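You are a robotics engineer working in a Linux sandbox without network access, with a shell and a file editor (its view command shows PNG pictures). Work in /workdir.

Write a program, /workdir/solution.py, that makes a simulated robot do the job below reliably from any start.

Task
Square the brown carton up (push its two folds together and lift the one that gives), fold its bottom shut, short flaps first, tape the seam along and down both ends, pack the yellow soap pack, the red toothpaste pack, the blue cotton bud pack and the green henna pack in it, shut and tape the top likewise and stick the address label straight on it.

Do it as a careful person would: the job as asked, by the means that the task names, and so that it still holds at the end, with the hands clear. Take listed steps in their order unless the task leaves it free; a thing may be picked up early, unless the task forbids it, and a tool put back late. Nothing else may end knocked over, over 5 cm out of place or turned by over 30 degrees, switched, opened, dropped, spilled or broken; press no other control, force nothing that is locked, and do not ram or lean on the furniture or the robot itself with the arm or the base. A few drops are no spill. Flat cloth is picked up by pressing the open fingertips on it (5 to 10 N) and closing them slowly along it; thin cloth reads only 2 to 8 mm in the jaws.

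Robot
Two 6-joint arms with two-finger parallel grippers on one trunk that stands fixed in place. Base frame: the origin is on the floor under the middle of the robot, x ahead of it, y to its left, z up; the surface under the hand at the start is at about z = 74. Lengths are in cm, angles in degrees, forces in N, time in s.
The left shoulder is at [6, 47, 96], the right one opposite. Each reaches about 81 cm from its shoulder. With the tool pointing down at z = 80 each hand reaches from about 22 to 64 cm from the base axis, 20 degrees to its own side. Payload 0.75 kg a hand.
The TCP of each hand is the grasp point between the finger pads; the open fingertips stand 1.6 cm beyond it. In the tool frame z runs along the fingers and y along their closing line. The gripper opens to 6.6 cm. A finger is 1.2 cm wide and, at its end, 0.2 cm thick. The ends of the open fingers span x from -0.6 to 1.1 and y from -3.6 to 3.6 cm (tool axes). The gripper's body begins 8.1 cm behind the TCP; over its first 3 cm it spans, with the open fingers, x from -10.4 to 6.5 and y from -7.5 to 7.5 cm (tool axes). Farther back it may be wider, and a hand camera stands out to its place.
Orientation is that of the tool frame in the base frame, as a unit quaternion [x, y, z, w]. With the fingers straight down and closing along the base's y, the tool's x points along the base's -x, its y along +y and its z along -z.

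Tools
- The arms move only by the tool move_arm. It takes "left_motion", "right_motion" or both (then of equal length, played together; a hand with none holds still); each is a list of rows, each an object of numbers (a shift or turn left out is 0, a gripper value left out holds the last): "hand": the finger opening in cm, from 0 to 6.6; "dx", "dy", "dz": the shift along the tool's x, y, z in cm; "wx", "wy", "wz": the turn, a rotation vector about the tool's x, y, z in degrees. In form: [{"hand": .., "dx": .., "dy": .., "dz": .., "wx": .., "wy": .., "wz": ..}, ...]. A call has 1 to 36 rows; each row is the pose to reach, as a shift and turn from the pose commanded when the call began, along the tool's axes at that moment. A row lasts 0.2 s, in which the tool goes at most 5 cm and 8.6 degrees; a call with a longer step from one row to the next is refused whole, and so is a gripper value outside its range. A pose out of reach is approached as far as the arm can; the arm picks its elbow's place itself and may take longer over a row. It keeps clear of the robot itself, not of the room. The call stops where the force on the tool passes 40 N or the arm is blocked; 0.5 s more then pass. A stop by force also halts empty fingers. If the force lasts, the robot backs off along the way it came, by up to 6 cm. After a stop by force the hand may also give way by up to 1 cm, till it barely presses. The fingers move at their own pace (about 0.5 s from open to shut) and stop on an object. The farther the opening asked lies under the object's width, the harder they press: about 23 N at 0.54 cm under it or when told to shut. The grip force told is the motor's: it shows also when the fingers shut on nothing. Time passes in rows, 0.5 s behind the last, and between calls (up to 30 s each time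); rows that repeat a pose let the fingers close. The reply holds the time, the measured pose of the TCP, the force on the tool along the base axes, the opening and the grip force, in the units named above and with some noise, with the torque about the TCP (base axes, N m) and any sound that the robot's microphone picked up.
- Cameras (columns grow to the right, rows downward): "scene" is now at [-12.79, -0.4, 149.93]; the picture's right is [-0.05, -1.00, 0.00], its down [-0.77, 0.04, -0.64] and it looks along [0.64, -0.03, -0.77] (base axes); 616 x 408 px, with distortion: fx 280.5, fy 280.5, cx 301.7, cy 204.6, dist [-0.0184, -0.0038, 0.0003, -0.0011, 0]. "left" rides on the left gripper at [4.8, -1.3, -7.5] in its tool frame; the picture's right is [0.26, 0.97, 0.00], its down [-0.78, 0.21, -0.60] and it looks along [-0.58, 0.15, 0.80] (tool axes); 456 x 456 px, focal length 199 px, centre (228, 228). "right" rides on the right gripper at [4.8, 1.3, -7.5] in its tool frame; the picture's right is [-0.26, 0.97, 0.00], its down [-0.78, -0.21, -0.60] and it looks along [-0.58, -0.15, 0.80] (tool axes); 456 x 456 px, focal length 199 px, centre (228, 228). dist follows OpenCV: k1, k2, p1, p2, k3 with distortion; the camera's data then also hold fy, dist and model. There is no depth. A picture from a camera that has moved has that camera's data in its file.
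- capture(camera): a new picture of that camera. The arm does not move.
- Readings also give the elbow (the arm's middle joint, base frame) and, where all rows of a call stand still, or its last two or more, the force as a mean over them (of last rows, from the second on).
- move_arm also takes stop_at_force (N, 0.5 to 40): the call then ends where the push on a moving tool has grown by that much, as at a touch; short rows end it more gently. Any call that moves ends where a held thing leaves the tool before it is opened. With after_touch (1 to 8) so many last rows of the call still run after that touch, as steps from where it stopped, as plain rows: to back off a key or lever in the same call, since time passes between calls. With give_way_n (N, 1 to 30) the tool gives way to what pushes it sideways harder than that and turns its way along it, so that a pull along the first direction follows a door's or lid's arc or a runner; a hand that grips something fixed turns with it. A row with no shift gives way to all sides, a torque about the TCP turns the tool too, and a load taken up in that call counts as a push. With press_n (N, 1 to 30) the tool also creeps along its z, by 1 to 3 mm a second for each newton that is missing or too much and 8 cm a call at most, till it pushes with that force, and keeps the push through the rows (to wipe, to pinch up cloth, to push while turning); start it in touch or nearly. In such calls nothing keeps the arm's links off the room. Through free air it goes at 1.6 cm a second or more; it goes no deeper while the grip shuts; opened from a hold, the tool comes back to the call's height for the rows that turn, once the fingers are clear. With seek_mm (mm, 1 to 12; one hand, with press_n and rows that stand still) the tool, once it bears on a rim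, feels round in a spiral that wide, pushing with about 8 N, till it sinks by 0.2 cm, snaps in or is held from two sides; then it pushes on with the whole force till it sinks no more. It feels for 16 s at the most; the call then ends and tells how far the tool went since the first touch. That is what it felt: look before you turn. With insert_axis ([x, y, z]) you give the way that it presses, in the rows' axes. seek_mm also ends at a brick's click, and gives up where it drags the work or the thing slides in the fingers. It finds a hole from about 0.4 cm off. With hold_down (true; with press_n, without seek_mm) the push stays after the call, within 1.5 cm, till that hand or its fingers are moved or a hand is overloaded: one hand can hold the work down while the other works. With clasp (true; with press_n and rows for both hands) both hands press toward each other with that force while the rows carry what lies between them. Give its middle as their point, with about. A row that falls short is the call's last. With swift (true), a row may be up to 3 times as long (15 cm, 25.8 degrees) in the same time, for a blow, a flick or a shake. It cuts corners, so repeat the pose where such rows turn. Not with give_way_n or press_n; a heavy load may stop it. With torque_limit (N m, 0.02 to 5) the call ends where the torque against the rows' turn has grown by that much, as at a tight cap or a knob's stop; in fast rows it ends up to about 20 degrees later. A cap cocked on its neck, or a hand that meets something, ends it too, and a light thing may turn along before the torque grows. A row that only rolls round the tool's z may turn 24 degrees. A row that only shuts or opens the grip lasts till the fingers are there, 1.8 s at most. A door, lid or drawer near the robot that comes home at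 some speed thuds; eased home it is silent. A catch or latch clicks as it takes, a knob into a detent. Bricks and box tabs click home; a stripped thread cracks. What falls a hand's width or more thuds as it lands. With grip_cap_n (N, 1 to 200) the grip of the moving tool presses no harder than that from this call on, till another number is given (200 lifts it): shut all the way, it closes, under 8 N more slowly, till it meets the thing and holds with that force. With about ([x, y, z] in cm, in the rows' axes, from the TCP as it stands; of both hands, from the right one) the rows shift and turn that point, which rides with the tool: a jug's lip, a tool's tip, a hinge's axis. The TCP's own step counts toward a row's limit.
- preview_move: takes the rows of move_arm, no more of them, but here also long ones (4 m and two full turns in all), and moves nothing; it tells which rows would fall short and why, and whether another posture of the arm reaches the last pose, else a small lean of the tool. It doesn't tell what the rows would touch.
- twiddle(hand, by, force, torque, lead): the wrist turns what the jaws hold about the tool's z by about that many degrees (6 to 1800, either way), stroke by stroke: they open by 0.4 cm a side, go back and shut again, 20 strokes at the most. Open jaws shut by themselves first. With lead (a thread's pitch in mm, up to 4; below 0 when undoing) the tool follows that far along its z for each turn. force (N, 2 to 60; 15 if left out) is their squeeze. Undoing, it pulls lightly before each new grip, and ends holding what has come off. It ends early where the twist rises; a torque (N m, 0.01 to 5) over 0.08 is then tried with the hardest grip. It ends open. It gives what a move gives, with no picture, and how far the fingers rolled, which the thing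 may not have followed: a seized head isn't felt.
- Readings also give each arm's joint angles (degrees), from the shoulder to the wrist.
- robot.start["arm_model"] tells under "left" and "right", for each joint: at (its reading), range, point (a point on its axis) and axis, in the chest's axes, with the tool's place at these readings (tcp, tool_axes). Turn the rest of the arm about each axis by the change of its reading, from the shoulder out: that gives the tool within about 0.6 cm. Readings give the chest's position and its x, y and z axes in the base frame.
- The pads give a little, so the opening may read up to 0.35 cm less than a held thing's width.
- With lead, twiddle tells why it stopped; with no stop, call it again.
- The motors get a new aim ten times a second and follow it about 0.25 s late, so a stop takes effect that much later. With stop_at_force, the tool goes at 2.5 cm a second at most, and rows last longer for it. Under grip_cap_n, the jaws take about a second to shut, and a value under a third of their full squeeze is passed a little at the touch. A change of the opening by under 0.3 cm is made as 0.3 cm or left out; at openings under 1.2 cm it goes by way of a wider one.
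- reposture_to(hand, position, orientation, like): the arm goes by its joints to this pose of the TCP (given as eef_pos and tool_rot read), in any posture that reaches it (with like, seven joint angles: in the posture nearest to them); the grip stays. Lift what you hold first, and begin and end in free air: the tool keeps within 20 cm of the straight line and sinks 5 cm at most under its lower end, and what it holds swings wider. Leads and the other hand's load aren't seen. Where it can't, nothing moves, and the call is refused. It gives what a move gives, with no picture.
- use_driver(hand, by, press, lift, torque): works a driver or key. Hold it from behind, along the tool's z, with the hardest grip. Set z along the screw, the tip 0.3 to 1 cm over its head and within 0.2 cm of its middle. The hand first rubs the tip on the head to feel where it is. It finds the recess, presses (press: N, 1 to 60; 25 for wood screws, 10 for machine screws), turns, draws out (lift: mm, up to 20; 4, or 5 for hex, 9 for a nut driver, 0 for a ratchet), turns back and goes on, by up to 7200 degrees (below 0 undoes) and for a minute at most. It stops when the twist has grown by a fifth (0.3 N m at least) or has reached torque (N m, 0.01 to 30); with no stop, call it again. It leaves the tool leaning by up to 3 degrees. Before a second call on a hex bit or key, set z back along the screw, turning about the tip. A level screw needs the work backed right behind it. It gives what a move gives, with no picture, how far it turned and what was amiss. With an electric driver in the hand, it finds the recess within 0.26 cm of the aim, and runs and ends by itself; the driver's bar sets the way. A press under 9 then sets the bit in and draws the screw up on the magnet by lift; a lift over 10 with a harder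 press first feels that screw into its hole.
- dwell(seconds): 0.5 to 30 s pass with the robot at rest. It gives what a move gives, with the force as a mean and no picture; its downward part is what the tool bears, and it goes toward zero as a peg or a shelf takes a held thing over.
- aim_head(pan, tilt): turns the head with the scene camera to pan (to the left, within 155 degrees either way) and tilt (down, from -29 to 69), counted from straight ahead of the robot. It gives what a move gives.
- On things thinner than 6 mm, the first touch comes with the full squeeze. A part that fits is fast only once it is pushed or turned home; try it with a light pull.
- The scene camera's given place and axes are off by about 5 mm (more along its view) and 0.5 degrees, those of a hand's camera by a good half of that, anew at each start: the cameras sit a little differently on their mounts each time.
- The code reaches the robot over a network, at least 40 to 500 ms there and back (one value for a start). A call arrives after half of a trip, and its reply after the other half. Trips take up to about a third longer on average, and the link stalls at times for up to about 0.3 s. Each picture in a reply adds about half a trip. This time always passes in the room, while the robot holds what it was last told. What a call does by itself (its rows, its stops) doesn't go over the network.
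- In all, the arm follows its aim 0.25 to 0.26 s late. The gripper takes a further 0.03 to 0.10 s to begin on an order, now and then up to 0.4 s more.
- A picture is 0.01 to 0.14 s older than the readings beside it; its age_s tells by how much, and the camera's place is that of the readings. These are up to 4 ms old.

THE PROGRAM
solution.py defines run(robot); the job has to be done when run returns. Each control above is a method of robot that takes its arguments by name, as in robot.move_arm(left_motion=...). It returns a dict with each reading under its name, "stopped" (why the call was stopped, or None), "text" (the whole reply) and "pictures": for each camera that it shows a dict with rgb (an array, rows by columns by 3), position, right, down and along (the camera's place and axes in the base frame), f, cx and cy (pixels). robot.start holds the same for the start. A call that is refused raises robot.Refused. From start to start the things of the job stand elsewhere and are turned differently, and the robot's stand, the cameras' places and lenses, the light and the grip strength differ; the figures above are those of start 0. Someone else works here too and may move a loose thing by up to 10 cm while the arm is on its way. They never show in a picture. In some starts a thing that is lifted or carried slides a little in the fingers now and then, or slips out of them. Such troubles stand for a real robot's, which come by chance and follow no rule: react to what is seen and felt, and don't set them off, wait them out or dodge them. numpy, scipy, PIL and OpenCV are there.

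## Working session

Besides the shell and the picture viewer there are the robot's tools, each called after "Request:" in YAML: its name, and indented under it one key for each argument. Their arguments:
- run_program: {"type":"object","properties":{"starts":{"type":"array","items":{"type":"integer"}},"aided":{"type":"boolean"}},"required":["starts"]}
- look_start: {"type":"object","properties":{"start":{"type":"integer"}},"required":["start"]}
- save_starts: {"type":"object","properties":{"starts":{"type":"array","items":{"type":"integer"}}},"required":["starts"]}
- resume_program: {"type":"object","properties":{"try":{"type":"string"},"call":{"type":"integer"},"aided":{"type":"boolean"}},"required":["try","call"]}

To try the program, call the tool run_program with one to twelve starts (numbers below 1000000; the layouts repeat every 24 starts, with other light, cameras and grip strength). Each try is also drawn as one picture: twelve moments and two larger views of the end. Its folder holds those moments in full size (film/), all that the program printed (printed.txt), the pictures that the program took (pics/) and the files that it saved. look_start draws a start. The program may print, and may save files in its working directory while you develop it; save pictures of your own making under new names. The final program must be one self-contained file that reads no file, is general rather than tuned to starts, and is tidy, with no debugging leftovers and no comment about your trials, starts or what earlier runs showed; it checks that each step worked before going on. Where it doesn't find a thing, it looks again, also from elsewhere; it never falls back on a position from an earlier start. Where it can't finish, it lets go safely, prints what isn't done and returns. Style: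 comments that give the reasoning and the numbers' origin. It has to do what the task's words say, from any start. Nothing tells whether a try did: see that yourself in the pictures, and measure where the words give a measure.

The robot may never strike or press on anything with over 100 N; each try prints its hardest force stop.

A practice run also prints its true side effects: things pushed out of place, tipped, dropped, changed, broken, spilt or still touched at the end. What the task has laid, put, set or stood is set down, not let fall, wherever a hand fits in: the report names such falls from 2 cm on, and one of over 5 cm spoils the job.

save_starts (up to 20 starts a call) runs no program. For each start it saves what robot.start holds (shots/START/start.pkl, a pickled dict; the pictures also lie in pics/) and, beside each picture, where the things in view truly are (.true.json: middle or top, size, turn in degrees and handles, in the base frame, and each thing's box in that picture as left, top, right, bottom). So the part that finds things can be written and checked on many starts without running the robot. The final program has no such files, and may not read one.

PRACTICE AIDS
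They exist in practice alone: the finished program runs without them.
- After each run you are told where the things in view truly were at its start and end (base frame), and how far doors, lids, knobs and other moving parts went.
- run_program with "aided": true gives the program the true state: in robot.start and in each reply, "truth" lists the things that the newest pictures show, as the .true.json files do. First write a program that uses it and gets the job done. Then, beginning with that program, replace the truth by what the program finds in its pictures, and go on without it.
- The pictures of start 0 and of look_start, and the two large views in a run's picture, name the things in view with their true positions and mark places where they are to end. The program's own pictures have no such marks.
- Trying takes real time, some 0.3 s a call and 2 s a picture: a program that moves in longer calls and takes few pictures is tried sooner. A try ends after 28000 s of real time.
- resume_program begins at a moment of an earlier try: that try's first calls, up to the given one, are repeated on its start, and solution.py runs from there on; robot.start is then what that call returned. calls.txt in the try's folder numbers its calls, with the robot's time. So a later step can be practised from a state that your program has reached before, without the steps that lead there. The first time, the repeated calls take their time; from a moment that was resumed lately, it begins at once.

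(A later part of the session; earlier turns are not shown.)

```bash
cd /workdir && cat src/core.py && cat src/model.py
```

```text
import math
import numpy as np
import cv2
from scipy.spatial.transform import Rotation as Rot
from scipy.optimize import least_squares

UP = np.array([0.0, 0.0, 1.0])
SHOULDER = {"left": np.array([6.0, 47.0, 96.0]), "right": np.array([6.0, -47.0, 96.0])}
SIDE = {"left": 1.0, "right": -1.0}


def vec(*a):
    return np.array(a, float)


def unit(v):
    v = np.asarray(v, float)
    return v / np.linalg.norm(v)


def sin(deg):
    return math.sin(math.radians(deg))


def cos(deg):
    return math.cos(math.radians(deg))


def wrap(deg, period=360):
    return (deg + period / 2) % period - period / 2


def azimuth(v):
    return math.degrees(math.atan2(v[1], v[0]))


def level(v):
    return v * vec(1, 1, 0)


def turn(axis, deg):
    return Rot.from_rotvec(unit(axis) * math.radians(deg)).as_matrix()


def heading(deg):
    return vec(math.cos(math.radians(deg)), math.sin(math.radians(deg)), 0)


def frame_zy(z, y):
    """Tool axes with the fingers along z and their closing line as near y as can be."""
    z = unit(z)
    y = unit(np.asarray(y, float) - z * np.dot(y, z))
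    return np.column_stack([np.cross(y, z), y, z])


def aim(toward, dip, roll=0.0):
    """Tool axes: fingers toward the azimuth, dip degrees under the level, closing level at roll 0
    (the hand's camera is then under the fingers)."""
    h = heading(toward)
    z = h * math.cos(math.radians(dip)) - UP * math.sin(math.radians(dip))
    return frame_zy(z, np.cross(UP, h)) @ turn([0, 0, 1], roll)


def angle_between(Ra, Rb):
    return math.degrees(Rot.from_matrix(Ra.T @ Rb).magnitude())


# Link lengths and joint ranges as in robot.start["arm_model"]; the wrist's three axes meet.
UPPER, FORE, HAND, CRANK = 30.58, 30.0, 20.0, 11.23
JOINT_LO = vec(-175, -104, 2, -175, -105, -175)
JOINT_HI = vec(175, 70, 178, 175, 126, 175)


def arm_postures(side, p, R):
    """Joint angles (wrist plain, wrist flipped) that give the pose, and the reach to spare in cm."""
    w = p - HAND * R[:, 2] - SHOULDER[side]
    az = math.degrees(math.atan2(w[1], w[0]))
    d = np.linalg.norm(w)
    spare = UPPER + FORE - d
    d = min(d, UPPER + FORE - 1e-6)
    bend = math.degrees(math.acos(np.clip((d * d - UPPER ** 2 - FORE ** 2) / (2 * UPPER * FORE), -1, 1)))
    lead = math.degrees(math.atan2(FORE * math.sin(math.radians(bend)), UPPER + FORE * math.cos(math.radians(bend))))
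    q2 = math.degrees(math.atan2(math.hypot(w[0], w[1]), w[2])) - lead - CRANK
    q3 = bend + CRANK
    M = aim(az, q2 + q3 - 90).T @ R
    a, b, c = Rot.from_matrix(M).as_euler("ZYZ", degrees=True)
    s = -SIDE[side]
    return [vec(s * az, q2, q3, s * wrap(a + k), sign * b, s * wrap(c + k)) for k, sign in ((0, 1), (180, -1))], spare


def posture(side, p, R, near=None, margin=0.0):
    """The joint angles for a pose that lie nearest to the given ones, within the joints' ranges."""
    both, spare = arm_postures(side, p, R)
    fit = [q for q in both if (q > JOINT_LO + margin).all() and (q < JOINT_HI - margin).all()]
    if spare < min(margin, 0) or not fit:
        raise OutOfReach(f"the {side} hand can't reach {np.round(p)}")
    return fit[0] if near is None else min(fit, key=lambda q: np.abs(q - near).sum())


def leeway(side, poses):
    """For the wrist plain and flipped: the joint angles at the first pose, and how many degrees the
    joints keep from their stops on the way through all."""
    q = np.array([arm_postures(side, w[0], w[1])[0] for w in poses])
    q = np.unwrap(q, period=360, axis=0)
    return [(q[0, k], np.minimum(q[:, k] - JOINT_LO, JOINT_HI - q[:, k]).min()) for k in (0, 1)]


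def posture_for(side, poses, near):
    """The nearest posture at the first pose, unless the other leaves clearly more room for the rest."""
    posture(side, *poses[0][:2])
    return min(leeway(side, poses), key=lambda w: np.abs(w[0] - near).sum() + 100 * max(0, 12 - w[1]))[0]


class Trouble(Exception):
    """A step did not go as planned."""


class OutOfReach(Trouble):
    pass


class Arms:
    """Turns paths in the base frame into move_arm rows, and keeps track of the commanded poses."""

    def __init__(self, robot):
        self.robot = robot
        self.last = robot.start
        self.cmd = {s: self.pose(s) for s in SIDE}
        self.grip = {s: self.last[s + "_opening"] for s in SIDE}

    def pose(self, side):
        return vec(*self.last[side + "_eef_pos"]), Rot.from_quat(self.last[side + "_tool_rot"]).as_matrix()

    def joints(self, side):
        return np.delete(vec(*self.last[side + "_joint angles"]), 2)

    def force(self, side):
        return vec(*self.last[side + "_force"])

    def opening(self, side):
        return self.last[side + "_opening"]

    def play(self, paths, **options):
        """paths: {side: [(p, R, opening), ...]}, one entry a row. Returns why it stopped, or None."""
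        n = max(len(v) for v in paths.values())
        for first in range(0, n, 36):
            motions, ends = {}, {}
            for side, path in paths.items():
                path = (path + [path[-1]] * n)[first:min(n, first + 36)]
                p0, R0 = self.cmd[side]
                rows = []
                for p, R, g in path:
                    d = R0.T @ (p - p0)
                    w = Rot.from_matrix(R0.T @ R).as_rotvec(degrees=True)
                    row = dict(zip(("dx", "dy", "dz", "wx", "wy", "wz"), map(float, (*d, *w))))
                    if g is not None:
                        row["hand"] = self.grip[side] = float(g)
                    rows.append(row)
                motions[side + "_motion"] = rows
                ends[side] = path[-1][:2]
            self.last = self.robot.move_arm(**motions, **options)
            why = self.last["stopped"] or next((k for k in self.last if "out of reach" in k), None)
            if why:
                for side in paths:
                    self.cmd[side] = self.pose(side)
                return why
            self.cmd.update(ends)
        return None

    def travel(self, then={}, **goals):
        """Through free air by the joints, so that the wrist never has to spin round a straight line.
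        then: the poses that are to follow; the wrist arrives in the posture that can go through them."""
        ways = {}
        for side, goal in goals.items():
            q0 = posture(side, *self.cmd[side], near=self.joints(side), margin=-10)
            way = []
            goal = goal if isinstance(goal, list) else [goal]
            for k, (p, R, *g) in enumerate(goal):
                q1 = posture_for(side, [(vec(*p), R)] + (then.get(side, []) if k == len(goal) - 1 else []), q0)
                fine = [arm_chain(side, q0 + (q1 - q0) * k)[:2] for k in np.linspace(0, 1, 21)]
                n = max(max(np.linalg.norm(a[0] - b[0]) / 4.0, angle_between(a[1], b[1]) / 8.0)
                        for a, b in zip(fine, fine[1:])) * 20
                n = max(1, math.ceil(max(n, np.abs(q1 - q0).max() / 12)))
                way += [(q0 + (q1 - q0) * i / n, g[0] if g else None) for i in range(1, n + 1)]
                q0 = q1
            ways[side] = way
        rows = lambda side, way: [(*arm_chain(side, q)[:2], g) for q, g in way]
        straight = lambda step: abs(step[0][4]) < 14
        if not any(straight(step) for way in ways.values() for step in way):
            return self.play({side: rows(side, way) for side, way in ways.items()})
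        # Rows can't lead through a straight wrist, where two of its axes fall together.
        for side, way in ways.items():
            while way:
                n = next((i for i, step in enumerate(way) if straight(step)), len(way))
                why = self.play({side: rows(side, way[:n])}) if n else None
                if why:
                    return why
                if n < len(way):
                    n = next((i for i in range(n, len(way)) if not straight(way[i]) or i > n + 5), len(way) - 1)
                    self.repost(side, way[n][0])
                way = way[n + 1:]
        return None

    def repost(self, side, q):
        p, R, _ = arm_chain(side, q)
        self.last = self.robot.reposture_to(hand=side, position=p.tolist(), like=np.insert(q, 2, 0).tolist(),
                                            orientation=Rot.from_matrix(R).as_quat().tolist())
        self.cmd[side] = (p, R)

    def go(self, step=3.0, swing=7.5, hold=0, options={}, **goals):
        """Straight moves through the waypoints (p, R[, opening]) of each hand, in step with each other."""
        goals = {s: (g if isinstance(g, list) else [g]) for s, g in goals.items()}
        paths = {s: [] for s in goals}
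        at = {s: self.cmd[s] for s in goals}
        for k in range(max(len(g) for g in goals.values())):
            leg = {s: g[min(k, len(g) - 1)] for s, g in goals.items()}
            leg = {s: (at[s][0] if w[0] is None else vec(*w[0]), at[s][1] if w[1] is None else w[1],
                       w[2] if len(w) > 2 else None) for s, w in leg.items()}
            n = max(max(np.linalg.norm(w[0] - at[s][0]) / step, angle_between(at[s][1], w[1]) / swing)
                    for s, w in leg.items())
            n = max(1, math.ceil(n))
            for s, (p, R, g) in leg.items():
                p0, R0 = at[s]
                w = Rot.from_matrix(R0.T @ R).as_rotvec()
                paths[s] += [(p0 + (p - p0) * i / n, R0 @ Rot.from_rotvec(w * i / n).as_matrix(), g)
                             for i in range(1, n + 1)]
                at[s] = (p, R)
        for s in paths:
            paths[s] += [paths[s][-1]] * hold
        return self.play(paths, **options)

    def picture(self, camera):
        return self.robot.capture(camera=camera)["pictures"][camera]


def arm_chain(side, q):
    """The TCP's pose at these joint angles, and each joint's (point, axis)."""
    s = -SIDE[side]
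    az = s * q[0]
    h, across = heading(az), heading(az + 90)
    lean = math.radians(q[1] + CRANK)
    elbow = SHOULDER[side] + UPPER * (h * math.sin(lean) + UP * math.cos(lean))
    R3 = aim(az, q[1] + q[2] - 90)
    wrist = elbow + FORE * R3[:, 2]
    R4 = R3 @ turn([0, 0, 1], s * q[3])
    R = R4 @ turn([0, 1, 0], q[4]) @ turn([0, 0, 1], s * q[5])
    joints = [(SHOULDER[side], s * UP), (SHOULDER[side], across), (elbow, across),
              (wrist, s * R3[:, 2]), (wrist, R4[:, 1]), (wrist, s * R[:, 2])]
    return wrist + HAND * R[:, 2], R, joints


def jacobian(side, q):
    """TCP shift (cm) and turn (rad) for a radian of each joint."""
    p, _, joints = arm_chain(side, q)
    return np.array([np.r_[np.cross(a, p - o), a] for o, a in joints]).T


# ---------------------------------------------------------------- the carton

TABLE = 74.0
CARD = 0.35                          # the card's thickness; the creases lie on its inner face
LENGTH, WIDTH = 22.0, 15.0           # inside
RIM_LONG, RIM_SHORT = 4.8, 4.42      # from the walls' middle to the creases of the long and short flaps
FLAP_LONG, FLAP_SHORT = 7.5, 7.2
LYING, INVERTED, UPRIGHT = "lying", "bottom up", "upright"


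class Carton:
    """Where the carton is and how it is folded. u runs along its long walls, n to the left of that.
    corner: the angle between its walls. flaps: the upper near, far, left and right flap, in degrees
    inward from straight up. Lying, x and y are the middle of the wall on the table."""

    def __init__(self, stance, x, y, yaw, corner=90.0, flaps=(0, 0, 0, 0)):
        self.stance, self.x, self.y, self.yaw, self.corner, self.flaps = stance, x, y, yaw, corner, tuple(flaps)
        self.u, self.n = heading(yaw), heading(yaw + 90)
        if stance == LYING:
            self.rise = self.u * cos(corner) + UP * sin(corner)
            self.centre = vec(x, y, TABLE + CARD) + WIDTH / 2 * self.rise
        else:
            self.centre = vec(x, y, TABLE + RIM_LONG + (FLAP_LONG if stance == INVERTED else 0.25))
        self.top = self.centre + (RIM_LONG + CARD) * UP

    def but(self, **changes):
        fields = dict(stance=self.stance, x=self.x, y=self.y, yaw=self.yaw, corner=self.corner, flaps=self.flaps)
        return Carton(**{**fields, **changes})

    def between(self, other, k):
        return self.but(**{f: getattr(self, f) + k * (getattr(other, f) - getattr(self, f)) for f in ("x", "y", "yaw")})

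    def near(self, other, cm, degrees):
        return math.hypot(self.x - other.x, self.y - other.y) < cm and abs(self.yaw - other.yaw) < degrees

    def on_flap(self, which, angle, radius):
        """A point on the outer face of an upper flap at that angle, and the face's normal."""
        inward = (self.u, -self.u, -self.n, self.n)[which]
        half, rim = (LENGTH / 2, RIM_SHORT) if which in (NEAR, FAR) else (WIDTH / 2, RIM_LONG)
        normal = UP * sin(angle) - inward * cos(angle)
        along = UP * cos(angle) + inward * sin(angle)
        return self.centre - half * inward + rim * UP + radius * along + CARD * normal, normal

    def panels(self):
        """Walls and flaps as rows of (corner, edge, edge, thickness), all in the base frame."""
        if self.stance == LYING:
            across, up = self.rise, -self.n
            lower = (0, 0, 0, 0)
            outward = (turn(self.n, -self.corner) @ UP, UP)
        else:
            across, up = heading(self.yaw + self.corner), UP
            lower = (0, 0, 0, 0) if self.stance == INVERTED else (90, 90, 90, 90)
            outward = (heading(self.yaw + self.corner + 90), self.n)
        walls = ((-LENGTH / 2 * self.u, WIDTH * across, outward[0], RIM_SHORT, FLAP_SHORT),
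                 (LENGTH / 2 * self.u, WIDTH * across, -outward[0], RIM_SHORT, FLAP_SHORT),
                 (WIDTH / 2 * across, LENGTH * self.u, outward[1], RIM_LONG, FLAP_LONG),
                 (-WIDTH / 2 * across, LENGTH * self.u, -outward[1], RIM_LONG, FLAP_LONG))
        rows = []
        for k, (middle, run, out, rim, flap) in enumerate(walls):
            middle = self.centre + middle
            rows.append((middle - run / 2 - rim * up, run, 2 * rim * up, CARD * out))
            # The slots between the flaps take 0.27 cm off each of their sides.
            run = run - 0.54 * unit(run)
            for way, angle in ((up, self.flaps[k]), (-up, lower[k])):
                rows.append((middle - run / 2 + rim * way, run, flap * (way * cos(angle) - out * sin(angle)),
                             CARD * (out * cos(angle) + way * sin(angle))))
        return np.array(rows)


NEAR, FAR, LEFT, RIGHT = range(4)
```

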